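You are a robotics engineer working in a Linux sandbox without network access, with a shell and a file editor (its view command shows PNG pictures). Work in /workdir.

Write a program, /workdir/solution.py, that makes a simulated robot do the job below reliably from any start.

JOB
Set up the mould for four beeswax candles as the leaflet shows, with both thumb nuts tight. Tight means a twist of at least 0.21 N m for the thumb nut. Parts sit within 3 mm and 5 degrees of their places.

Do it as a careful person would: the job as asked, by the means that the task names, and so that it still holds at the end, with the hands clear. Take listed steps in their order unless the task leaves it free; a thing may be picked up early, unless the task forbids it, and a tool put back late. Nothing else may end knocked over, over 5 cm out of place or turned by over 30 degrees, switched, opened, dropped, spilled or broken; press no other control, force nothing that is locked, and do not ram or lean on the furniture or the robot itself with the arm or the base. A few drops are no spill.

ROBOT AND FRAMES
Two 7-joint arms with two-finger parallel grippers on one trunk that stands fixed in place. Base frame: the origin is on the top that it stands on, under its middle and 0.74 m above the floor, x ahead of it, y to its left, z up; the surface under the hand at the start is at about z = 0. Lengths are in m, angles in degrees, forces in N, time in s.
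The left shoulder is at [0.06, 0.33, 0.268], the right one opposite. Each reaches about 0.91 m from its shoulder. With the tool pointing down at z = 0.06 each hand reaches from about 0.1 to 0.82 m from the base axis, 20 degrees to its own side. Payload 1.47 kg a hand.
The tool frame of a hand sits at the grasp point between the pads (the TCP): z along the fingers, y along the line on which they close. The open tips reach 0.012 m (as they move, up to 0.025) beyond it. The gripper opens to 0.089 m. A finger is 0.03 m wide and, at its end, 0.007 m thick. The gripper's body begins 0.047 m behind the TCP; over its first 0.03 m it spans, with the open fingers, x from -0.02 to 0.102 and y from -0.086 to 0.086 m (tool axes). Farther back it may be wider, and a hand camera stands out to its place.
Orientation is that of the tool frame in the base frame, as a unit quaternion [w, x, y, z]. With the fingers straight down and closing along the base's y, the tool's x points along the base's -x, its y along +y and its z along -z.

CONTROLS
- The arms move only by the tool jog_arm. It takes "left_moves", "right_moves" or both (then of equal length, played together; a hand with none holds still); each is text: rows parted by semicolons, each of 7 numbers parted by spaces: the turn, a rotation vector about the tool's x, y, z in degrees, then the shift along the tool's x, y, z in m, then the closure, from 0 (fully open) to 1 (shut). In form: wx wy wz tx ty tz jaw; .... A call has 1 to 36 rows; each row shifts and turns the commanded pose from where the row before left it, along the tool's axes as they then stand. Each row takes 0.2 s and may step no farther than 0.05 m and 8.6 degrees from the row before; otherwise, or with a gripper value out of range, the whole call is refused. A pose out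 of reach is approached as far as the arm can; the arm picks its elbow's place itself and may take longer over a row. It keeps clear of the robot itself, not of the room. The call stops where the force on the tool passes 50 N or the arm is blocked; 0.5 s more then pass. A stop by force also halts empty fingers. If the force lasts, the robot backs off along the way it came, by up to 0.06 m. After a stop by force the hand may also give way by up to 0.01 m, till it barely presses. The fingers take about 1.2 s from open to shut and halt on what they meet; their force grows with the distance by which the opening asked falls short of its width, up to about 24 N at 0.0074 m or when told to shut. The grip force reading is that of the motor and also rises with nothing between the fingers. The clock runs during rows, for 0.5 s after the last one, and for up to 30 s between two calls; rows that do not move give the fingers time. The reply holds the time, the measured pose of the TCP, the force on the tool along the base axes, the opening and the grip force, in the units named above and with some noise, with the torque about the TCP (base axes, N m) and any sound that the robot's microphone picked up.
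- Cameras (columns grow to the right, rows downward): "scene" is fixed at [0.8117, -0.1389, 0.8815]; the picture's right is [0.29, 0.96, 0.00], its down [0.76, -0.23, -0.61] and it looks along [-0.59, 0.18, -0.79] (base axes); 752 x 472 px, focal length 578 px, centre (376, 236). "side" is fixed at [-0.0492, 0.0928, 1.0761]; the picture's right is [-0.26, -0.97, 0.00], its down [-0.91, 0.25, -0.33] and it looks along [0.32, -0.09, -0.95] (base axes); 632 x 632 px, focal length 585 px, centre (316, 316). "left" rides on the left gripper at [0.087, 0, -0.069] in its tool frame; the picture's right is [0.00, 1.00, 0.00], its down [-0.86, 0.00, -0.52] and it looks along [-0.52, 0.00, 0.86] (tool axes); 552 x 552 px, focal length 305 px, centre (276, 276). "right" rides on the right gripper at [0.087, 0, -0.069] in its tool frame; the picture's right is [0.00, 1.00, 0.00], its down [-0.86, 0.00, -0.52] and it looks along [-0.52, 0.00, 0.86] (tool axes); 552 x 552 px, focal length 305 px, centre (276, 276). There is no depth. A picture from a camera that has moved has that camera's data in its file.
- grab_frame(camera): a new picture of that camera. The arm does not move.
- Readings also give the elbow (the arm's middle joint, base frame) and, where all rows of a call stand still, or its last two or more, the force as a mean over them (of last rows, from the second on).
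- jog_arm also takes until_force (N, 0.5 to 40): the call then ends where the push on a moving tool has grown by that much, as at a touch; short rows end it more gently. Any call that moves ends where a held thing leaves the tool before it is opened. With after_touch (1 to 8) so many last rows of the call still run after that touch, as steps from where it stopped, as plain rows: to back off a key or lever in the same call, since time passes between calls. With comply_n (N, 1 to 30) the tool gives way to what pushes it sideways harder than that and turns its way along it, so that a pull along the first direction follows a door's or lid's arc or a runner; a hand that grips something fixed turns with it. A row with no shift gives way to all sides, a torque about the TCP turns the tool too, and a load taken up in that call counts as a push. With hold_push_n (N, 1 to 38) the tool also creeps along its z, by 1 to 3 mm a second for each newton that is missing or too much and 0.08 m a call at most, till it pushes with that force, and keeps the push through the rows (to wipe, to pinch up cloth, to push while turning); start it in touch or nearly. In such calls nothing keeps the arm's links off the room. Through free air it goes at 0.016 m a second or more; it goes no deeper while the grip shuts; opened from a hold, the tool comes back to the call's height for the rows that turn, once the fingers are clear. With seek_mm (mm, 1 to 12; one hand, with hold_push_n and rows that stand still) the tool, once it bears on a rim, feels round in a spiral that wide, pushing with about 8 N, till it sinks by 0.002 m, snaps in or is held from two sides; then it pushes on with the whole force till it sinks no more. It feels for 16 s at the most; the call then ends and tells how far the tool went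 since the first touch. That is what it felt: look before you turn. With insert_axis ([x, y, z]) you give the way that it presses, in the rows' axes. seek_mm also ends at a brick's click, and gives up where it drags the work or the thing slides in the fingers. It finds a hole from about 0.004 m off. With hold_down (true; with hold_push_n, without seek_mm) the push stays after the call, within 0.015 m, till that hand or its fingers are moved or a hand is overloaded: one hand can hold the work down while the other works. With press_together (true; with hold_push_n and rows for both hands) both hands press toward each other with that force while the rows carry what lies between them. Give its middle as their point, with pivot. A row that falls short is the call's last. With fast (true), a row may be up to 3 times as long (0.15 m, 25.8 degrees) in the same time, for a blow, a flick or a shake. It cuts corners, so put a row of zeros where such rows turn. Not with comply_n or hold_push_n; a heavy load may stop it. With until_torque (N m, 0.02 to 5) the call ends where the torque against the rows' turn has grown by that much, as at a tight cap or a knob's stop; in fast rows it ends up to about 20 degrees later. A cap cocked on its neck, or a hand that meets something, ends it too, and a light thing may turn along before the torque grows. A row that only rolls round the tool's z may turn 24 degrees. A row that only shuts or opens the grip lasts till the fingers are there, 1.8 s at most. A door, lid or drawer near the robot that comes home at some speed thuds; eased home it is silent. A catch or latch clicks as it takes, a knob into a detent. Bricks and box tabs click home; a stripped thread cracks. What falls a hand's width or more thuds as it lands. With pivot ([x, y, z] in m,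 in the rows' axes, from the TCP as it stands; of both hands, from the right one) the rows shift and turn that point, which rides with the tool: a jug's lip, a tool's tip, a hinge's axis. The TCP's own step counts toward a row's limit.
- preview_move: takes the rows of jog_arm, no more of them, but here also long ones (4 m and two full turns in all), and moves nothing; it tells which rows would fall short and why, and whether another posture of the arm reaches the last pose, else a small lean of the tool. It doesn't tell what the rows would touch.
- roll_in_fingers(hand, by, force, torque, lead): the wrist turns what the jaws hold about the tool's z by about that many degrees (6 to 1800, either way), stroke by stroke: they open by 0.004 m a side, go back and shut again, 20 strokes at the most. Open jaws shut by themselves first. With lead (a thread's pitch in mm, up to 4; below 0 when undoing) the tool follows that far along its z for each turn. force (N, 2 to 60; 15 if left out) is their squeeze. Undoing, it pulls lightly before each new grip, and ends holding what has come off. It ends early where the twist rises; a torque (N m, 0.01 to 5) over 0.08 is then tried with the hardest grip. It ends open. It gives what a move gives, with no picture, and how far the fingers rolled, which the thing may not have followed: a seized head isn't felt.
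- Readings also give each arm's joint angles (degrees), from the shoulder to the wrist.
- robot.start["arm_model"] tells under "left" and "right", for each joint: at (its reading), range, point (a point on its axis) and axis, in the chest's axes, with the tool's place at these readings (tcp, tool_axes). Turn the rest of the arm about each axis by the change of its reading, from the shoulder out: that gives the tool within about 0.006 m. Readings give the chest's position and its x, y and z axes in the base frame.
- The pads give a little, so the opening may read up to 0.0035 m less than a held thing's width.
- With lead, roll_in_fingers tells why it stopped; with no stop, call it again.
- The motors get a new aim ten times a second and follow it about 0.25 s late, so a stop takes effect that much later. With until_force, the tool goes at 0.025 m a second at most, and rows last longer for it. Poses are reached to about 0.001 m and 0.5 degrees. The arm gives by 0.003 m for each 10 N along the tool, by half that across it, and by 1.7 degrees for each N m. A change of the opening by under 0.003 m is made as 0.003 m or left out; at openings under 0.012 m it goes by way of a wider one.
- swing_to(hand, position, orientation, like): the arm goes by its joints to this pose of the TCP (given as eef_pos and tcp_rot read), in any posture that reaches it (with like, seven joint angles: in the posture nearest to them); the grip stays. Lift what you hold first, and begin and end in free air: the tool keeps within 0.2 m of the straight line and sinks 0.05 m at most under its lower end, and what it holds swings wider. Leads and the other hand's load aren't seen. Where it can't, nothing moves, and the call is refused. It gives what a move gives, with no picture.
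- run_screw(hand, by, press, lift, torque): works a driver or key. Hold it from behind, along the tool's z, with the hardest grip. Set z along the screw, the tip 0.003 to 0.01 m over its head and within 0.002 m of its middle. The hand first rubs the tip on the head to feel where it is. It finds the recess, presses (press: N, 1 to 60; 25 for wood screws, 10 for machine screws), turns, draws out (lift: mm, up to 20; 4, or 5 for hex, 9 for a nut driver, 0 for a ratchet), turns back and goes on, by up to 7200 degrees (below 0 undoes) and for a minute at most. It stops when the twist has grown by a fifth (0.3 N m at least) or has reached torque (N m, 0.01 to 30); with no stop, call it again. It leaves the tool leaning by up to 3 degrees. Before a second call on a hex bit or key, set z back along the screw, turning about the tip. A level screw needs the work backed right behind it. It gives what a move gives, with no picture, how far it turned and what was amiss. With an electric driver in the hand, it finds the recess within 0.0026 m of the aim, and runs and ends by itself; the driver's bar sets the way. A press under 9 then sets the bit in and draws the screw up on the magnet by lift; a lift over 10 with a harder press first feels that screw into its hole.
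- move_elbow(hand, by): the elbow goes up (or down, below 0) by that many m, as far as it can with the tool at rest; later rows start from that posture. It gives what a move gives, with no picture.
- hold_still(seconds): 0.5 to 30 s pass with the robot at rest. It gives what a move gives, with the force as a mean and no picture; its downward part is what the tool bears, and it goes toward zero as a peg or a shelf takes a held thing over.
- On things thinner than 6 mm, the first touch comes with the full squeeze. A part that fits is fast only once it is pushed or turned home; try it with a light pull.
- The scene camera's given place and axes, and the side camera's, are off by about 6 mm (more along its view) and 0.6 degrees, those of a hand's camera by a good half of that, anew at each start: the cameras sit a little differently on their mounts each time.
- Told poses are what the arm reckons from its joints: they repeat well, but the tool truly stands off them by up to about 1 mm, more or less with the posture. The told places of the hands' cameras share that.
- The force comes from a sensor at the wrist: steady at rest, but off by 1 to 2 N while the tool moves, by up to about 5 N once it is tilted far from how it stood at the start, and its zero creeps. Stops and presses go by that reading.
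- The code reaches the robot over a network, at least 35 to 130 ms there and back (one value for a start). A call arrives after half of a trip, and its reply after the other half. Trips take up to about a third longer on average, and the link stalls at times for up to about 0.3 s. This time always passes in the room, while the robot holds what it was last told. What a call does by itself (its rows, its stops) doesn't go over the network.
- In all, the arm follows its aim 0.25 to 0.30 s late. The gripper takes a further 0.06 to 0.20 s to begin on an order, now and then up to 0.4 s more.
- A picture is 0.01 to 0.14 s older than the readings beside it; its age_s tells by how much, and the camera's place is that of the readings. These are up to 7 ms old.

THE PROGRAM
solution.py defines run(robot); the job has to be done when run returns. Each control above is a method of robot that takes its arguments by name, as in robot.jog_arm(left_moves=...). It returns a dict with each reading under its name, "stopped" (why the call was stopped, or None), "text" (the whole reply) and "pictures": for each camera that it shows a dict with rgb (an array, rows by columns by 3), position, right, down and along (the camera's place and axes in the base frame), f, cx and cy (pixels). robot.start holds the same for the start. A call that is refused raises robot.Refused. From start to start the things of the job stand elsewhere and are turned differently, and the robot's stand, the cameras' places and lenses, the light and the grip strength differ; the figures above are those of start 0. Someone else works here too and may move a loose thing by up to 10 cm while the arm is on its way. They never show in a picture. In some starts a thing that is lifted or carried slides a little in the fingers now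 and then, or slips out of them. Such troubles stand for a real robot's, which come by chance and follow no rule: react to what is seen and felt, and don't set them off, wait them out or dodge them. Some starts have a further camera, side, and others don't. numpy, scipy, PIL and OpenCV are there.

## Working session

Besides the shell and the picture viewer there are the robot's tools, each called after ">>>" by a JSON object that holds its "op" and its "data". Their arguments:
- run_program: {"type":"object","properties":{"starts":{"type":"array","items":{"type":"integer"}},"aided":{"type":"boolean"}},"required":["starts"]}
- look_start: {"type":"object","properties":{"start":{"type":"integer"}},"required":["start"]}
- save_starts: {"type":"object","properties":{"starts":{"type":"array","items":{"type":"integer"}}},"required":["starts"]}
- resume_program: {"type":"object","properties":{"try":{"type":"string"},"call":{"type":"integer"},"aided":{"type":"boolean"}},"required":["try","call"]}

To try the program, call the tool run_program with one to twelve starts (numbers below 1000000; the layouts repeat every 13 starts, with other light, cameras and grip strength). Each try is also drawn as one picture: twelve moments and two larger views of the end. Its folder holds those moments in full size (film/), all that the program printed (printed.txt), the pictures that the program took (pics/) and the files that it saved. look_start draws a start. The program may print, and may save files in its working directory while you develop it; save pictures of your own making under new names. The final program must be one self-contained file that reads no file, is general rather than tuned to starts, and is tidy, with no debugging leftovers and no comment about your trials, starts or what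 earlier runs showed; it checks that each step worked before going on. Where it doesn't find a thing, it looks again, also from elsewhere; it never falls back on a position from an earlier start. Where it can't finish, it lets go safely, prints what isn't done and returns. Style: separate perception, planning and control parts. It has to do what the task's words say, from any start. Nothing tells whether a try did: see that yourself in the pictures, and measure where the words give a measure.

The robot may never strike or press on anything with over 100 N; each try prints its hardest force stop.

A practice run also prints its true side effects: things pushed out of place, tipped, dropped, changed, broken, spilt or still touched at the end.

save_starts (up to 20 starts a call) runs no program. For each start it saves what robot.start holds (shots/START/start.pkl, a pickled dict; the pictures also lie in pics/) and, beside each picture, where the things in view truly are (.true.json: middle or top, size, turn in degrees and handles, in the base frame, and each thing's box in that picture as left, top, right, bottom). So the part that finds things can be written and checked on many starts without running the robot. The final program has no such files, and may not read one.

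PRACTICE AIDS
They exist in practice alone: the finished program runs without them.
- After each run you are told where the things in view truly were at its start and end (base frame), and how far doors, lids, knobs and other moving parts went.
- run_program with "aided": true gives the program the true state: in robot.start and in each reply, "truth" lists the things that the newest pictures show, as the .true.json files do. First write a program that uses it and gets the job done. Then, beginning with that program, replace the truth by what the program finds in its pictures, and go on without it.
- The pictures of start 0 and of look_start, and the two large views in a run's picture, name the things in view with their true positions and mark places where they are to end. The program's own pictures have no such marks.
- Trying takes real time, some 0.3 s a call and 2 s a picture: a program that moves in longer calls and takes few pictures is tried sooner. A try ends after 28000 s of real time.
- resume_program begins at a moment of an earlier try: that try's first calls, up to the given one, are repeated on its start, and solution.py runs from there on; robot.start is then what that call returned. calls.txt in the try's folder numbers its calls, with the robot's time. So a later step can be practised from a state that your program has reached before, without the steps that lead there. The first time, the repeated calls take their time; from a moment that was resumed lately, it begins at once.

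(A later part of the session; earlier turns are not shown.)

```bash
cd /workdir && ls && wc -l src/*.py && cat dev/build.sh && cat src/10_geometry.py src/20_shapes.py
```

```text
dev
pics
runs
shots
solution.py
src
src_v1
start0
v
   97 src/10_geometry.py
  210 src/20_shapes.py
  200 src/30_vision.py
  227 src/35_find.py
  247 src/40_plan.py
  194 src/50_control.py
  563 src/60_job.py
 1738 total
#!/bin/bash
# build.sh [final | extra files]
cd /workdir
if [ "$1" = final ]; then cat src/*.py | grep -v '#DEV' | sed -e :a -e '/^\n*$/{$d;N;ba' -e '}' > solution.py
else cat src/*.py "$@" dev/shim.py > solution.py; fi
python3 -c "import solution" && echo built $(wc -l < solution.py)
"""Sets up the four-candle mould: tubes, pouring pan, thumb nuts, wick bar and wick pins."""
import copy

import cv2
import numpy as np
from scipy.ndimage import gaussian_filter1d, maximum_filter
from scipy.spatial.transform import Rotation

# ======================================================================================
# Geometry. Poses are 4 x 4 matrices, lengths are in m and angles in degrees.
# ======================================================================================
MM = 0.001
X, Y, Z = np.eye(3)


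def pose_of(position=(0, 0, 0), rotation=np.eye(3)):
    pose = np.eye(4)
    pose[:3, :3], pose[:3, 3] = rotation, position
    return pose


def shift(x=0.0, y=0.0, z=0.0):
    return pose_of((x, y, z))


def turn(axis, degrees, about=(0, 0, 0)):
    rotation = Rotation.from_rotvec(np.radians(degrees) * np.asarray(axis, float)).as_matrix()
    return pose_of(about - rotation @ about, rotation)


def inverse(pose):
    return pose_of(-pose[:3, :3].T @ pose[:3, 3], pose[:3, :3].T)


def carried(pose, points):
    return np.asarray(points) @ pose[:3, :3].T + pose[:3, 3]


def nudges(steps, about):
    """Poses for rows of (shift, rotation vector in degrees), turning about a point."""
    steps = np.atleast_2d(steps)
    poses = np.tile(np.eye(4), (len(steps), 1, 1))
    poses[:, :3, :3] = Rotation.from_rotvec(np.radians(steps[:, 3:6])).as_matrix()
    poses[:, :3, 3] = steps[:, :3] + about - poses[:, :3, :3] @ about
    return poses


def unit(vectors):
    return vectors / np.maximum(np.linalg.norm(vectors, axis=-1, keepdims=True), 1e-12)


def wrapped(degrees, period=360):
    return (degrees + period / 2) % period - period / 2


def heading(pose):
    return np.degrees(np.arctan2(pose[1, 0], pose[0, 0]))


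def angle_between(a, b):
    return np.degrees(np.arccos(np.clip(unit(a) @ unit(b), -1, 1)))


def rotation_from(a, b):
    """The rotation vector, in a's axes, that turns pose a into pose b."""
    return np.degrees(Rotation.from_matrix(a[:3, :3].T @ b[:3, :3]).as_rotvec())


def distance(a, b):
    return np.linalg.norm(a[:3, 3] - b[:3, 3])


def level_distance(a, b):
    return np.linalg.norm(a[:2, 3] - b[:2, 3])


def raised(pose, by):
    return shift(z=by) @ pose


def at_height(pose, z):
    return raised(pose, z - pose[2, 3])


def hand_down(position, yaw, lean=0.0):
    """A hand pose with the fingers down, leaning away from the hand's camera."""
    return shift(*position) @ turn(Z, yaw) @ turn(Y, 180 - lean)


def hand_yaw(pose):
    return np.degrees(np.arctan2(-pose[0, 1], pose[1, 1]))


def finger_reach(opening):
    """How far the finger tips reach beyond the TCP."""
    return np.sqrt(0.055 ** 2 - (opening / 2 - 0.009) ** 2) - 0.030


# ======================================================================================
# The parts. Each has its origin under its middle, z up and x along its length.
# ======================================================================================
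CELLS = (-0.072, -0.024, 0.024, 0.072)
STUDS = (-0.114, 0.114)
FOOT_TOP, PLUG_TOP, TUBE_TOP, PAN_TOP, END_WALL_TOP = 0.016, 0.025, 0.096, 0.100, 0.108
THREAD_START, NUT_TOP, BAR_TOP, STUD_TOP = 0.1078, 0.1143, 0.1243, 0.126
BOARD_TOP, RAIL_TOP = 0.008, 0.016
NUT_PITCH, PIN_SHAFT = 0.00125, 0.0965


class Shape:
    """A part's edges with the faces that meet in each, and patches that show its hue; all in mm.

    A hue is (log red/green, log green/blue).
    """

    def __init__(self, name, hue=None, patches=((0, 0, 0),)):
        self.name, self.hue, self.patches = name, hue, np.array(patches, float) * MM
        self.rows, self.barrels, self.blocks = [], [], []

    def _add(self, points, tangents, face_a, face_b, outline_only):
        parts = np.broadcast_arrays(points * MM, tangents, face_a, face_b)
        self.rows.append(np.column_stack([*parts, np.full(len(points), outline_only)]))
        return self

    def line(self, a, b, face_a, face_b, outline_only=False):
        a, b = np.array(a, float), np.array(b, float)
        count = max(2, int(np.linalg.norm(b - a) / 5))
        along = (np.arange(count)[:, None] + 0.5) / count
        return self._add(a + along * (b - a), unit(b - a), face_a, face_b, outline_only)

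    def ring(self, x, z, radius, slopes, outline_only=False):
        """A level circle between two faces whose normals rise by the given angles."""
        angles = np.linspace(0, 2 * np.pi, int(np.clip(radius * 2.5, 16, 40)), endpoint=False)
        outward = np.column_stack([np.cos(angles), np.sin(angles), 0 * angles])
        faces = [outward * np.cos(slope) + Z * np.sin(slope) for slope in np.radians(slopes)]
        return self._add(outward * radius + (x, 0, z), np.cross(Z, outward), *faces, outline_only)

    def hole(self, x, bottom, top, radius):
        return self.ring(x, top, radius, (90, 90)).ring(x, bottom, radius, (-90, -90))

    def barrel(self, x, bottom, top, radius):
        self.barrels.append(np.array([x, bottom, top, radius]) * MM)
        return self

    def disc(self, bottom, top, radius):
        self.ring(0, top, radius, (0, 90)).ring(0, bottom, radius, (0, -90))
        return self.barrel(0, bottom, top, radius)

    def block(self, low, high, outline_only=False):
        corners = np.array([low, high], float)
        self.blocks.append(corners * MM)
        for k in range(3):
            i, j = (k + 1) % 3, (k + 2) % 3
            for side_i, side_j in np.ndindex(2, 2):
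                ends = corners.copy()
                ends[:, i], ends[:, j] = corners[side_i, i], corners[side_j, j]
                if ends[1, k] - ends[0, k] > 7:
                    faces = np.eye(3)[[i, j]] * [[2 * side_i - 1], [2 * side_j - 1]]
                    self.line(*ends, *faces, outline_only)
        return self

    def edges(self, eye):
        """Points, tangents and outward directions of the edges seen from the eye."""
        rows = np.vstack(self.rows)
        sight = unit(eye - rows[:, :3])
        facing = [(rows[:, k:k + 3] * sight).sum(1) > 0.03 for k in (6, 9)]
        rows = rows[np.where(rows[:, 12], facing[0] ^ facing[1], facing[0] | facing[1])]
        found = [np.column_stack([rows[:, :6], rows[:, 6:9] + rows[:, 9:12]])]
        for x, bottom, top, radius in self.barrels:
            away = np.hypot(eye[0] - x, eye[1])
            if away < 1.3 * radius:
                continue
            count = max(2, int((top - bottom) / 0.004))
            heights = bottom + (np.arange(count) + 0.5) / count * (top - bottom)
            for side in (-1, 1):
                angle = np.arctan2(eye[1], eye[0] - x) + side * np.arccos(radius / away)
                outward = np.array([np.cos(angle), np.sin(angle), 0])
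                points = x * X + radius * outward + heights[:, None] * Z
                found.append(np.column_stack(np.broadcast_arrays(points, Z, outward)))
        found = np.vstack(found)
        found = found[~self._hidden(found[:, :3], eye)]
        return found[:, :3], found[:, 3:6], found[:, 6:9]

    @property
    def middle(self):
        corners = self.corners()
        return (corners.min(0) + corners.max(0)) / 2

    def corners(self):
        """Points that span the part."""
        return np.vstack([rows[:, :3] for rows in self.rows] + [[(x, 0, bottom)] for x, bottom, _, _ in self.barrels])

    def gap(self, points):
        """How far the nearest of the points stays from the part; below 0 inside it."""
        beyond = [np.maximum(low - points, points - high) for low, high in self.blocks]
        beyond += [np.column_stack([np.hypot(points[:, 0] - x, points[:, 1]) - radius,
                                    np.maximum(bottom - points[:, 2], points[:, 2] - top)])
                   for x, bottom, top, radius in self.barrels]
        return min((np.linalg.norm(np.maximum(b, 0), axis=1) + np.minimum(b.max(1), 0)).min() for b in beyond)

    def _hidden(self, points, eye):
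        rays = unit(eye - points) + 1e-9
        hidden = np.zeros(len(points), bool)
        for low, high in self.blocks:
            near, far = (low + 0.1 * MM - points) / rays, (high - 0.1 * MM - points) / rays
            enters, leaves = np.minimum(near, far).max(1), np.maximum(near, far).min(1)
            hidden |= leaves > np.maximum(enters, 0)
        for x, bottom, top, radius in self.barrels:
            with np.errstate(invalid='ignore'):
                offsets, level = points[:, :2] - (x, 0), (rays[:, :2] ** 2).sum(1)
                middle = -(offsets * rays[:, :2]).sum(1) / level
                half = np.sqrt(middle ** 2 - ((offsets ** 2).sum(1) - (0.97 * radius) ** 2) / level)
                ends = (np.array([[bottom + 0.1 * MM], [top - 0.1 * MM]]) - points[:, 2]) / rays[:, 2]
                enters = np.maximum(np.maximum(middle - half, ends.min(0)), 0)
                hidden |= np.minimum(middle + half, ends.max(0)) > enters
        return hidden


def spots(xs, ys, z):
    return [(x, y, z) for x in xs for y in ys]


def make_plugs():
    shape = Shape('plugs', (0.8, 0.15), spots(np.array(CELLS) / MM, (-8, 0, 8), 25))
    for x in np.array(CELLS) / MM:
        shape.ring(x, 16, 16.4, (0, -90), True).barrel(x, 16, 21.6, 16.4)
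        shape.ring(x, 21.6, 16.4, (0, 37), True).ring(x, 25.1, 13.8, (37, 90), True)
    return shape


def make_foot():
    shape = Shape('mould foot', (-0.19, 0.16), spots(range(-120, 121, 15), (-33, 33), 16))
    return shape.block((-130, -40, 0), (130, 40, 16), True)


def make_tube():
    return Shape('tube').disc(0, 80, 20).hole(0, 0, 80, 16.6)


def make_pan():
    shape = Shape('pouring pan', (0.72, 0.78), spots(range(-120, 121, 15), (-19, 19), 4))
    shape.block((-129, -27, 0), (129, 27, 4))
    for x in CELLS + STUDS:
        shape.hole(x / MM, 0, 4, 15 if x in CELLS else 4.5)
    for side in (-1, 1):
        shape.block((-98, side * 25.75 - 1.25, 4), (98, side * 25.75 + 1.25, 17))
        shape.block((side * 96.75 - 1.25, -24.5, 4), (side * 96.75 + 1.25, 24.5, 12))
    return shape


def make_nut():
    shape = Shape('thumb nut', (0.33, 0.7), spots((-7, 7), (-7, 0, 7), 9) + spots((0,), (-9, 9), 9))
    return shape.disc(4, 14, 13.4).ring(0, 0, 7, (0, -90)).barrel(0, 0, 4, 7).hole(0, 0, 14, 4.1)


def make_bar():
    shape = Shape('wick bar', (0.22, 0.32), spots(range(-96, 97, 16), (-5, 5), 10))
    shape.block((-129, -9, 0), (129, 9, 10))
    for x in CELLS + STUDS:
        shape.hole(x / MM, 0, 10, 2.5 if x in CELLS else 4.5)
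    return shape


def make_point(shape, top):
    """Adds a pin's point and its shaft up to that height."""
    shape.ring(0, 0, 0.4, (-22, -90), True).ring(0, 2, 1.2, (-10, -34), True).ring(0, 4, 2, (0, -22), True)
    return shape.barrel(0, 4, top, 1.9)


def make_pin_head():
    shape = Shape('wick pin', (0.9, 0.16), spots((-3, 3), (-3, 3), 108) + spots((0,), (0,), 102))
    shape.barrel(0, 96.5, 111, 7.4).ring(0, 96.5, 7.4, (0, -90), True)
    return shape.ring(0, 111, 7.4, (0, 30)).ring(0, 114, 5.6, (30, 90))


def make_leaflet():
    return Shape('leaflet', (0, 0), spots(range(-200, 201, 20), (8,), 0)).block((-210, 0, -1), (210, 328, 0), True)


def assembly(pieces):
    """One shape from (shape, x, z) triples."""
    whole = Shape('mould')
    for shape, x, z in pieces:
        whole.rows += [rows + np.r_[x, 0, z, [0] * 10] for rows in shape.rows]
        whole.barrels += [barrel + (x, z, z, 0) for barrel in shape.barrels]
        whole.blocks += [block + (x, 0, z) for block in shape.blocks]
    return whole


PLUGS, FOOT, TUBE, PAN, NUT, BAR = make_plugs(), make_foot(), make_tube(), make_pan(), make_nut(), make_bar()
PIN_HEAD, PIN, PIN_POINT = make_pin_head(), make_point(make_pin_head(), 96.5), make_point(Shape('pin point'), 20)
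PIN_HOLE, LEAFLET = Shape('pin hole').ring(0, 96.5, 2.5, (90, 90)), make_leaflet()
STUD_PAIR = Shape('studs').barrel(-114, 16, 126, 4).barrel(114, 16, 126, 4)
HOLDERS = {PIN: Shape('pin sleeve').barrel(0, -8, 45, 7.5), TUBE: Shape('tube peg').barrel(0, -8, 5, 15)}
LEAFLET_STAND = Shape('leaflet stand').block((-225, 0, -200), (225, 328, 0))
GROUND = Shape('ground').block((-900, -900, -200), (900, 900, 0))


class Place:
    """Where a part belongs on the foot, and the height at which it first meets what guides it there."""

    def __init__(self, part, x, z, entry):
        self.part, self.x, self.z, self.entry = part, x, z, entry

    def pose(self, foot):
        return foot @ shift(self.x, 0, self.z)
```

```bash
cd /workdir && cat src/30_vision.py
```

```text
# ======================================================================================
# Perception: pictures, and the fitting of shapes to their edges
# ======================================================================================
CAMERA_AXES = unit(np.array([[0, 1, 0], [-0.856, 0, -0.517], [-0.517, 0, 0.856]])).T
CAMERA_MOUNT = pose_of((0.0867, 0, -0.069), CAMERA_AXES)
GRIPPER_BODY_ROW = 475
RED = np.array([0.7, -0.7, 0], np.float32)


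def sample(image, pixels):
    """Bilinear samples at an array of (column, row) pairs that has two leading axes."""
    pixels = np.asarray(pixels, np.float32)
    return cv2.remap(image, pixels[..., 0], pixels[..., 1], cv2.INTER_LINEAR)


def edge_field(image, faint):
    """Edge directions as (cos, sin) of the doubled normal angle; long at clear edges."""
    image = cv2.GaussianBlur(image, (0, 0), 0.8)
    gx, gy = (cv2.Sobel(image, cv2.CV_32F, *order) / 8 for order in ((1, 0), (0, 1)))
    xx, yy, xy = (gx * gx).sum(2), (gy * gy).sum(2), (gx * gy).sum(2)
    nearby = cv2.GaussianBlur(xx + yy, (0, 0), 2.0)
    return np.dstack([xx - yy, 2 * xy]) / (0.5 * (xx + yy) + 0.5 * nearby + faint ** 2)[..., None]


class View:
    """A picture of a hand's camera, with the hand's pose and the pixels that its fingers leave free."""

    def __init__(self, picture, tcp, opening, camera):
        left, _, right = np.linalg.svd(np.column_stack([picture[k] for k in ('right', 'down', 'along')]))
        self.hand = pose_of(tcp, left @ right @ CAMERA_AXES.T)
        self.camera = camera
        self.focal = picture['f']
        self.centre = np.array([picture['cx'], picture['cy']]) - 0.5
        self.image = picture['rgb'].astype(np.float32)
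        self.tones = np.log(self.image + 12)
        self.free = self._free_pixels(opening)
        self.field = edge_field(self.tones, 0.03) * self.free[..., None]

    def _free_pixels(self, opening):
        free = np.zeros(self.image.shape[:2], np.uint8)
        free[3:GRIPPER_BODY_ROW, 3:-3] = 1
        inner, tip = opening / 2 - 0.0003, finger_reach(opening) + 0.001
        pad = [(0.015, inner, tip), (0.015, inner + 0.008, tip), (0.015, inner + 0.014, tip - 0.012),
               (0.015, inner, tip - 0.05), (0.015, inner + 0.017, tip - 0.05)]
        link = [(0.016, inner + 0.002, tip - 0.036), (0.016, inner + 0.021, tip - 0.03),
                (0.02, 0.009, -0.047), (0.02, inner / 2 + 0.05, -0.047)]
        for corners in (pad, link):
            for side in (-1, 1):
                points = np.vstack([np.array(corners) * (x, side, 1) for x in (-1, 1)])
                pixels = self.pixels(carried(inverse(self.camera.mount), points))
                cv2.fillConvexPoly(free, cv2.convexHull(np.rint(pixels).astype(np.int32)), 0)
        return free.astype(np.float32)

    @property
    def eye(self):
        return self.hand @ self.camera.mount

    def moved(self, change):
        """The same picture, as if the hand had stood elsewhere by that change."""
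        return self._changed(hand=change @ self.hand)

    def without(self, shape, pose):
        """The same picture, leaving out what a shape at that pose hides."""
        hull = cv2.convexHull(np.rint(self.project(carried(pose, shape.corners()))).astype(np.int32))
        covered = cv2.dilate(cv2.fillConvexPoly(np.zeros_like(self.free), hull, 1), np.ones((7, 7)))
        return self._changed(free=self.free * (1 - covered), field=self.field * (1 - covered)[..., None])

    def _changed(self, **fields):
        view = object.__new__(View)
        view.__dict__.update(self.__dict__, **fields)
        return view

    def pixels(self, camera_points):
        return camera_points[..., :2] / np.maximum(camera_points[..., 2:], 0.005) * self.focal + self.centre

    def project(self, points):
        return self.pixels(carried(inverse(self.eye), points))

    def shows(self, pixels):
        return sample(self.free, pixels[None])[0] > 0.99

    def outline(self, shape, pose):
        """The shape's visible edge points in its own frame, their pixels and outward normals."""
        relative = inverse(self.eye) @ pose
        points, tangents, outward = shape.edges(inverse(relative)[:3, 3])
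        pixels, ahead, outside = (self.pixels(carried(relative, points + 1e-4 * step))
                                  for step in (0, tangents, outward))
        normals = unit((ahead - pixels)[:, ::-1] * (1, -1))
        normals *= np.where((normals * (outside - pixels)).sum(1) < 0, -1, 1)[:, None]
        return points, pixels, normals

    def nearest_edges(self, pixels, normals, reach, tint=None):
        """Where the picture's edges cross the normals, and which of them were found."""
        steps = np.arange(-reach - 2, reach + 2.01, 0.25)
        lines = pixels[:, None] + steps[:, None] * normals[:, None]
        across = normals[:, None, ::-1] * (0.8, -0.8)
        profiles = sum(sample(self.image, lines + k * across) for k in (-1, 0, 1)) / 3
        slopes = 4 * gaussian_filter1d(profiles, 2.5, axis=1, order=1, mode='nearest')
        slopes = np.linalg.norm(slopes, axis=2) if tint is None else np.maximum(-slopes @ tint, 0)
        peaks = (slopes == maximum_filter(slopes, (1, 3))) & (np.abs(steps) <= reach)
        best = np.clip((peaks * slopes * np.exp(-0.6 * (steps / reach) ** 2)).argmax(1), 1, len(steps) - 2)
        rows = np.arange(len(pixels))
        before, peak, after = (slopes[rows, best + k] for k in (-1, 0, 1))
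        offsets = steps[best] + np.clip((before - after) / np.minimum(before - 2 * peak + after, -1e-6), -2, 2) / 8
        edges = pixels + offsets[:, None] * normals
        return edges, peaks[rows, best] & (peak > 2.5) & self.shows(edges)


class Camera:
    """Where a hand's camera sits in the tool frame."""

    def __init__(self):
        self.mount = CAMERA_MOUNT


def agreement(shape, pose, views, trials=None, blur=0):
    """How well the pictures' edges bear out the shape at each trial pose near the given one."""
    poses = pose[None] if trials is None else trials
    total, count = np.zeros(len(poses)), 0
    for view in views:
        points, pixels, normals = view.outline(shape, pose)
        shown = np.flatnonzero(view.shows(pixels)) if len(points) else []
        if len(shown) < 8:
            continue
        if trials is not None:
            shown = shown[np.linspace(0, len(shown) - 1, min(len(shown), 160)).astype(int)]
        points, (nx, ny) = points[shown], normals[shown].T
        relative = (inverse(view.eye) @ poses).astype(np.float32)
        placed = points.astype(np.float32) @ relative[:, :3, :3].transpose(0, 2, 1) + relative[:, None, :3, 3]
        field = cv2.GaussianBlur(view.field, (0, 0), blur) if blur else view.field
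        found = sample(field, view.pixels(placed))
        total += found[..., 0] @ (nx * nx - ny * ny) + found[..., 1] @ (2 * nx * ny)
        count += len(points)
    scores = total / max(count, 1)
    return scores[0] if trials is None else scores


def search(shape, pose, views, spans, about=None):
    """The pose within the spans (three shifts, three turns) that agrees best with the pictures."""
    about = pose[:3, 3] if about is None else about
    spans, random = np.array(spans, float), np.random.default_rng(0)
    stages = [(1.5, 0.12), (0.8, 0.05), (0, 0.02), (0, 0)]
    if np.count_nonzero(spans) > 3:
        stages = [(3, 0.3), (2.5, 0.2), (2, 0.15), (1.2, 0.08)] + stages[1:]
    steps = random.uniform(-1, 1, (4000, 6)) * spans
    steps[:500] *= np.linspace(0, 0.5, 500)[:, None]
    middle = pose
    for blur, spread in stages:
        trials = nudges(steps, about) @ pose
        order = np.argsort(-agreement(shape, middle, views, trials, blur))[:40]
        best, middle = steps[order], trials[order[0]]
        steps = np.clip(np.repeat(best, 30, 0) + random.normal(size=(1200, 6)) * spans * spread, -spans, spans)
        steps[:40] = best
    return middle


def match_edges(shape, placed, leeway, views, reaches, tint=None):
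    """Robust least squares on the edges; placed(x, view) is the shape's pose in the camera's frame."""
    leeway = np.array(leeway, float)
    x = np.zeros(len(leeway))
    for reach in reaches:
        matches = []
        for view in views:
            points, pixels, normals = view.outline(shape, view.eye @ placed(x * leeway, view))
            if len(points):
                edges, found = view.nearest_edges(pixels, normals, reach, tint)
                matches.append((view, points[found], edges[found], normals[found]))

        def misses(x):
            return np.concatenate([[]] + [
                ((view.pixels(carried(placed(x * leeway, view), points)) - edges) * normals).sum(1)
                for view, points, edges, normals in matches])

        slopes = np.column_stack([(misses(x + 1e-3 * step) - misses(x)) / 1e-3 for step in np.eye(len(x))])
        for _ in range(5):
            errors = misses(x)
            weighted = slopes.T / (1 + (errors / (0.2 * reach)) ** 2)
            x = x - np.linalg.solve(weighted @ slopes + np.eye(len(x)), weighted @ errors + x)
    return x * leeway


def refine(shape, pose, views, leeway, about=None, reaches=(2.5, 1.5, 1.5), tint=None):
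    """The pose, moved to fit the edges; the leeway (three shifts, three turns) is its doubt."""
    about = pose[:3, 3] if about is None else about
    step = match_edges(shape, lambda x, view: inverse(view.eye) @ nudges(x, about)[0] @ pose,
                       leeway, views, reaches, tint)
    return nudges(step, about)[0] @ pose


def calibrate(camera, foot, views):
    """Corrects the camera's mount from views of the plugs from all sides; returns the foot's pose."""
    def placed(x, view):
        return inverse(view.eye @ nudges(x[6:], np.zeros(3))[0]) @ foot @ nudges(x[:6], np.zeros(3))[0]

    leeway = [0.02, 0.02, 0.0002, 0, 0, 5] + [0.005] * 3 + [1] * 3
    x = match_edges(PLUGS, placed, leeway, views, (14, 10, 6, 3, 2, 2), RED)
    camera.mount = camera.mount @ nudges(x[6:], np.zeros(3))[0]
    return foot @ nudges(x[:6], np.zeros(3))[0]
```

```bash
cd /workdir && cat src/35_find.py
```

```text
# ======================================================================================
# Perception: finding the parts
# ======================================================================================
MAP_PIXEL = 1.25 * MM


def likeness(tones, hue):
    misses = (tones[..., 0] - tones[..., 1] - hue[0]) ** 2 + (tones[..., 1] - tones[..., 2] - hue[1]) ** 2
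    return np.exp(-(misses / 0.24 ** 2) ** 1.5)


def hue_shown(shape, pose, views):
    """The share of the shape's patches that have its hue in the pictures."""
    if shape.hue is None:
        return 1.0
    shares = []
    for view in views:
        pixels = view.project(carried(pose, shape.patches))
        shares.extend(likeness(sample(view.tones, pixels[None])[0], shape.hue)[view.shows(pixels)])
    return np.mean(shares) if shares else 0.0


def level_map(views, corner, size, level, hue):
    """Edges and likeness to a hue on a level plane, as all the pictures show it together."""
    grid = np.stack(np.meshgrid(np.arange(size[0]), np.arange(size[1]), [0]), -1)[:, :, 0] * MAP_PIXEL
    total, count = np.zeros((size[1], size[0], 3), np.float32), 0
    for view in views:
        pixels = view.project(grid + (*corner, level))
        tones, shown = sample(view.tones, pixels), cv2.erode(sample(view.free, pixels), np.ones((5, 5)))
        tinted = likeness(tones, hue) if hue else 0 * shown
        total += np.dstack([edge_field(tones, 0.03), tinted]) * shown[..., None]
        count += shown
    return cv2.GaussianBlur(total / np.maximum(count, min(len(views), 1.3))[..., None], (0, 0), 0.8)


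def level_template(shape, pose, level):
    points, tangents, _ = shape.edges(carried(inverse(pose), 5 * Z))
    points, tangents = carried(pose, points), tangents @ pose[:3, :3].T
    flat = (np.abs(points[:, 2] - level) < 0.005) & (np.abs(tangents[:, 2]) < 0.5)
    points, (tx, ty, _) = points[flat], tangents[flat].T
    half = int(np.linalg.norm(points[:, :2], axis=1).max() / MAP_PIXEL) + 3
    template = np.zeros((2 * half + 1, 2 * half + 1, 3), np.float32)
    columns, rows = (np.rint(points[:, :2] / MAP_PIXEL).astype(int) + half).T
    np.add.at(template, (rows, columns), np.column_stack([ty * ty - tx * tx, -2 * tx * ty, 0 * tx]) / len(tx))
    if shape.hue:
        columns, rows = (np.rint(carried(pose, shape.patches)[:, :2] / MAP_PIXEL).astype(int) + half).T
        np.add.at(template, (rows, columns, 2), 0.5 / len(rows))
    return template


def candidates(shape, rest, level, yaws, views, middle, span, count):
    """Likely poses of a shape that rests in the given way, within a span of the middle."""
    size = np.rint(2 * np.array(span) / MAP_PIXEL).astype(int)
    corner = np.array(middle[:2]) - span
    templates = [level_template(shape, turn(Z, yaw) @ rest, level) for yaw in yaws]
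    margin = len(templates[0]) // 2
    plane = level_map(views, corner - margin * MAP_PIXEL, size + 2 * margin, level, shape.hue)
    scores = np.array([cv2.matchTemplate(plane, template, cv2.TM_CCORR) for template in templates])
    best = scores.max(0)
    rows, columns = np.nonzero(best == maximum_filter(best, 13))
    order = np.argsort(-best[rows, columns])[:count]
    return [shift(*(corner + MAP_PIXEL * np.array([column, row]))) @ turn(Z, yaws[scores[:, row, column].argmax()]) @ rest
            for row, column in zip(rows[order], columns[order])]


class Rest:
    """One way in which a part rests, the level at which it shows best, and the scores that prove it."""

    def __init__(self, part, pose, level, yaws=(0,), edges=0.6, hue=0.6, racked=False):
        self.part, self.pose, self.level, self.yaws = part, pose, level, yaws
        self.edges, self.hue, self.racked = edges, hue, racked
        self.looks = PIN_HEAD if part is PIN and racked else part


def tipped(degrees, pivot, height):
    """A part turned over about a point of its axis, which ends at that height."""
    return shift(z=height) @ turn(Y, degrees) @ shift(z=-pivot)


RACKED = (Rest(TUBE, shift(z=BOARD_TOP), 0.088, racked=True),
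          Rest(PIN, shift(z=BOARD_TOP), 0.120, edges=0.2, hue=0.4, racked=True),
          Rest(PAN, shift(z=RAIL_TOP), 0.020, np.arange(0, 180, 1.5), edges=0.7, racked=True),
          Rest(BAR, shift(z=RAIL_TOP), 0.026, np.arange(0, 180, 1.0), edges=0.85, racked=True),
          Rest(NUT, shift(z=BOARD_TOP), 0.022, racked=True))
ON_RIM = Rest(NUT, tipped(90, 0.009, 0.013), 0.013, np.arange(0, 360, 30), edges=0.52, hue=0.5)
ASTRAY = (Rest(TUBE, np.eye(4), 0.080, edges=0.75),
          Rest(TUBE, tipped(90, 0.04, 0.02), 0.020, np.arange(0, 180, 6), edges=0.68),
          Rest(PIN, tipped(86, 0.057, 0.0045), 0.006, np.arange(0, 360, 3), hue=0.4),
          Rest(PAN, np.eye(4), 0.004, np.arange(0, 180, 1.5), hue=0.5),
          Rest(BAR, np.eye(4), 0.010, np.arange(0, 180, 1.0), edges=0.8),
          Rest(NUT, np.eye(4), 0.014, edges=0.8, hue=0.5),
          Rest(NUT, tipped(180, 0.014, 0), 0.011, edges=0.65, hue=0.5),
          ON_RIM)


class Thing:
    """A loose part, fitted to the pictures within a span and a tilt of a first guess."""

    def __init__(self, rest, pose, views, span, tilt=0.0):
        self.rest, self.part = rest, rest.part
        about, free = carried(pose, self.part.patches.mean(0) if self.part.hue else self.part.middle), not rest.racked
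        turns = max(1.5, np.diff(rest.yaws)[0] / 2) if len(rest.yaws) > 1 else 0
        spans = [span, span, span * free, tilt * free, tilt * free, max(turns, 0.4 * tilt * free)]
        pose = search(rest.looks, pose, views, spans, about) if span else pose
        leeway = [0.002, 0.002, 0.002 * free, 2 * free, 2 * free, min(turns, 3)]
        self.pose = refine(rest.looks, pose, views, leeway, about)
        scores = sorted(agreement(rest.looks, self.pose, [view]) for view in views)
        self.edges = np.mean(scores[-2:])
        self.hue = np.mean(sorted(hue_shown(rest.looks, self.pose, [view]) for view in views)[-2:])

    @property
    def certainty(self):
        """1 or more where the pictures prove the part."""
        return self.edges / self.rest.edges * min(1, self.hue / self.rest.hue) ** 2

    @property
    def middle(self):
        return carried(self.pose, self.part.middle)


def find_things(rests, views, middle, span, supports=(0,), count=6):
    """Loose parts within a span of the middle, on supports of these heights; the most certain first."""
    things = []
    for rest in rests:
        long = rest.part in (PAN, BAR)
        for support in supports:
            for pose in candidates(rest.looks, raised(rest.pose, support), rest.level + support, rest.yaws,
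                                   views, middle, span, 1 if long else count):
                things.append(Thing(rest, pose, views, 0.002 if rest.racked else 0.007, 8 if long else 15))
    distinct = []
    for thing in sorted(things, key=lambda thing: -thing.certainty):
        if not any(other.part is thing.part and np.linalg.norm(other.middle - thing.middle) < 0.02 for other in distinct):
            distinct.append(thing)
    return distinct


def find_near(part, views, middle, support):
    """All that may be such a part close to the middle. A nut on its rim has no level outline to go by."""
    rests = [rest for rest in ASTRAY if rest.part is part]
    things = find_things(rests, views, middle, (0.025, 0.025), (support, support + 0.008), 1)
    if part is NUT:
        spot = shift(*max(things, key=lambda thing: thing.hue * thing.edges).middle[:2], max(0, support - 0.004))
        things += [Thing(ON_RIM, spot @ turn(Z, yaw) @ ON_RIM.pose, views, 0.011, 8) for yaw in ON_RIM.yaws]
    return things


def find_bare_foot(views, middle, span):
    """The bare foot, with its x axis towards the robot's right, or None."""
    for pose in candidates(PLUGS, np.eye(4), 0.022, np.arange(-180, 0, 2), views, middle, span, 3):
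        if min(hue_shown(PLUGS, pose, views), hue_shown(FOOT, pose, views)) > 0.4:
            return pose
    return None


def find_leaflet(views):
    """The leaflet that leans in front of the robot, or None."""
    pose, = candidates(LEAFLET, turn(X, 54), 0, np.arange(-120, -60, 1.0), views, (0.5, 0), (0.12, 0.3), 1)
    return pose if hue_shown(LEAFLET, pose, views) > 0.5 else None


def fit_level(shape, pose, views, span):
    """A level shape's pose within a span of the given one, and how well the pictures bear it out."""
    pose = search(shape, pose, views, [span, span, 0, 0, 0, span / 0.002]) if span else pose
    pose = refine(shape, pose, views, [0.001, 0.001, 0, 0, 0, 0.5])
    return pose, agreement(shape, pose, views)


def find_mould(shape, foot, views):
    """The foot's pose, from all that is built on it, or None. It may have been pushed elsewhere."""
    pose, score = fit_level(shape, foot, views, 0.003)
    if score < 0.65:
        yaws = heading(foot) + np.arange(-44, 45, 2)
        guesses = candidates(FOOT, np.eye(4), FOOT_TOP, yaws, views, foot[:2, 3], (0.12, 0.12), 5)
        pose, score = max([(pose, score)] + [fit_level(shape, guess, views, 0.008) for guess in guesses],
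                          key=lambda fit: fit[1])
    trace('mould', inverse(foot) @ pose, round(score, 2))  #DEV
    return pose if score > 0.55 else None


def is_seated(place, foot, views):
    """Whether the pictures show the part at its place."""
    looks, seat = PIN_HEAD if place.part is PIN else place.part, place.pose(foot)
    seen = refine(looks, seat, views, [0.001, 0.001, 0.002, 0, 0, 0.5])
    edges, hue = agreement(looks, seen, views), hue_shown(looks, seen, views)
    trace('seated', place.part.name, inverse(seat) @ seen, round(edges, 2), round(hue, 2))  #DEV
    return distance(seen, seat) < 0.003 and (edges > 0.3 and hue > 0.3 if place.part is PIN else edges > 0.65)


def between_pads(part, held, pads):
    """The pose that shutting the flat pads gives a part: square to them and midway between them."""
    side = Y * np.sign(held[1, 1]) if part in (PAN, BAR) else Y
    up = unit(held[:3, 2] * (1, 0, 1))
    about = carried(inverse(held), pads) * ((1, 0, 1) if part in (PAN, BAR) else Z)
    pose = pose_of(rotation=np.column_stack([np.cross(side, up), side, up]))
    return shift(*(carried(held, about) * (1, 0, 1) - carried(pose, about))) @ pose


def find_in_hand(part, held, pads, view):
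    """The held part's pose in the tool frame, and how well the picture bears it out.

    One picture hardly tells how far off a pin is, so that may only have slid along itself and turned in the pads.
    """
    views, about, still = [view.moved(inverse(view.hand @ held))], carried(inverse(held), pads), np.eye(4)
    spans, leeway = [0.012, 0, 0.012, 0, 15, 0], [0.002, 0.0005, 0.002, 0.5, 2, 0.5]
    if part is PIN:
        spans, leeway = [0, 0.001, 0.008, 1, 12, 0], [0, 0.0005, 0.002, 0.5, 2, 0]
    fits = []
    for pose, favour in ((still, 0.05), (search(part, still, views, spans, about), 0)):
        pose = refine(part, pose, views, leeway, about)
        if part is PIN:
            pose = refine(part, leaned_to_point(pose, views), views, leeway, about, (1.5, 1.5))
        fits.append((held @ pose, agreement(part, pose, views) + favour))
    return max(fits, key=lambda fit: fit[1])


def leaned_to_point(pose, views):
    """The pin's pose, turned about its head till its point lies where the pictures show it."""
    steps = np.array([[0, aside, 0, 0, lean, 0] for lean in np.arange(-8, 8.01, 0.1) for aside in (-0.0004, 0, 0.0004)])
    trials = nudges(steps, carried(pose, PIN_HEAD.middle)) @ pose
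    return trials[np.argmax(agreement(PIN_POINT, pose, views, trials) - 0.01 * np.abs(steps[:, 4]))]


def held_at_height(hand, held, camera, height):
    """The held pin's pose, moved along the camera's line of sight till its point is at the height that was felt."""
    sight = carried(held, PIN_HEAD.middle) - camera.mount[:3, 3]
    return shift(*sight * (height - (hand @ held)[2, 3]) / (hand[2, :3] @ sight)) @ held
```

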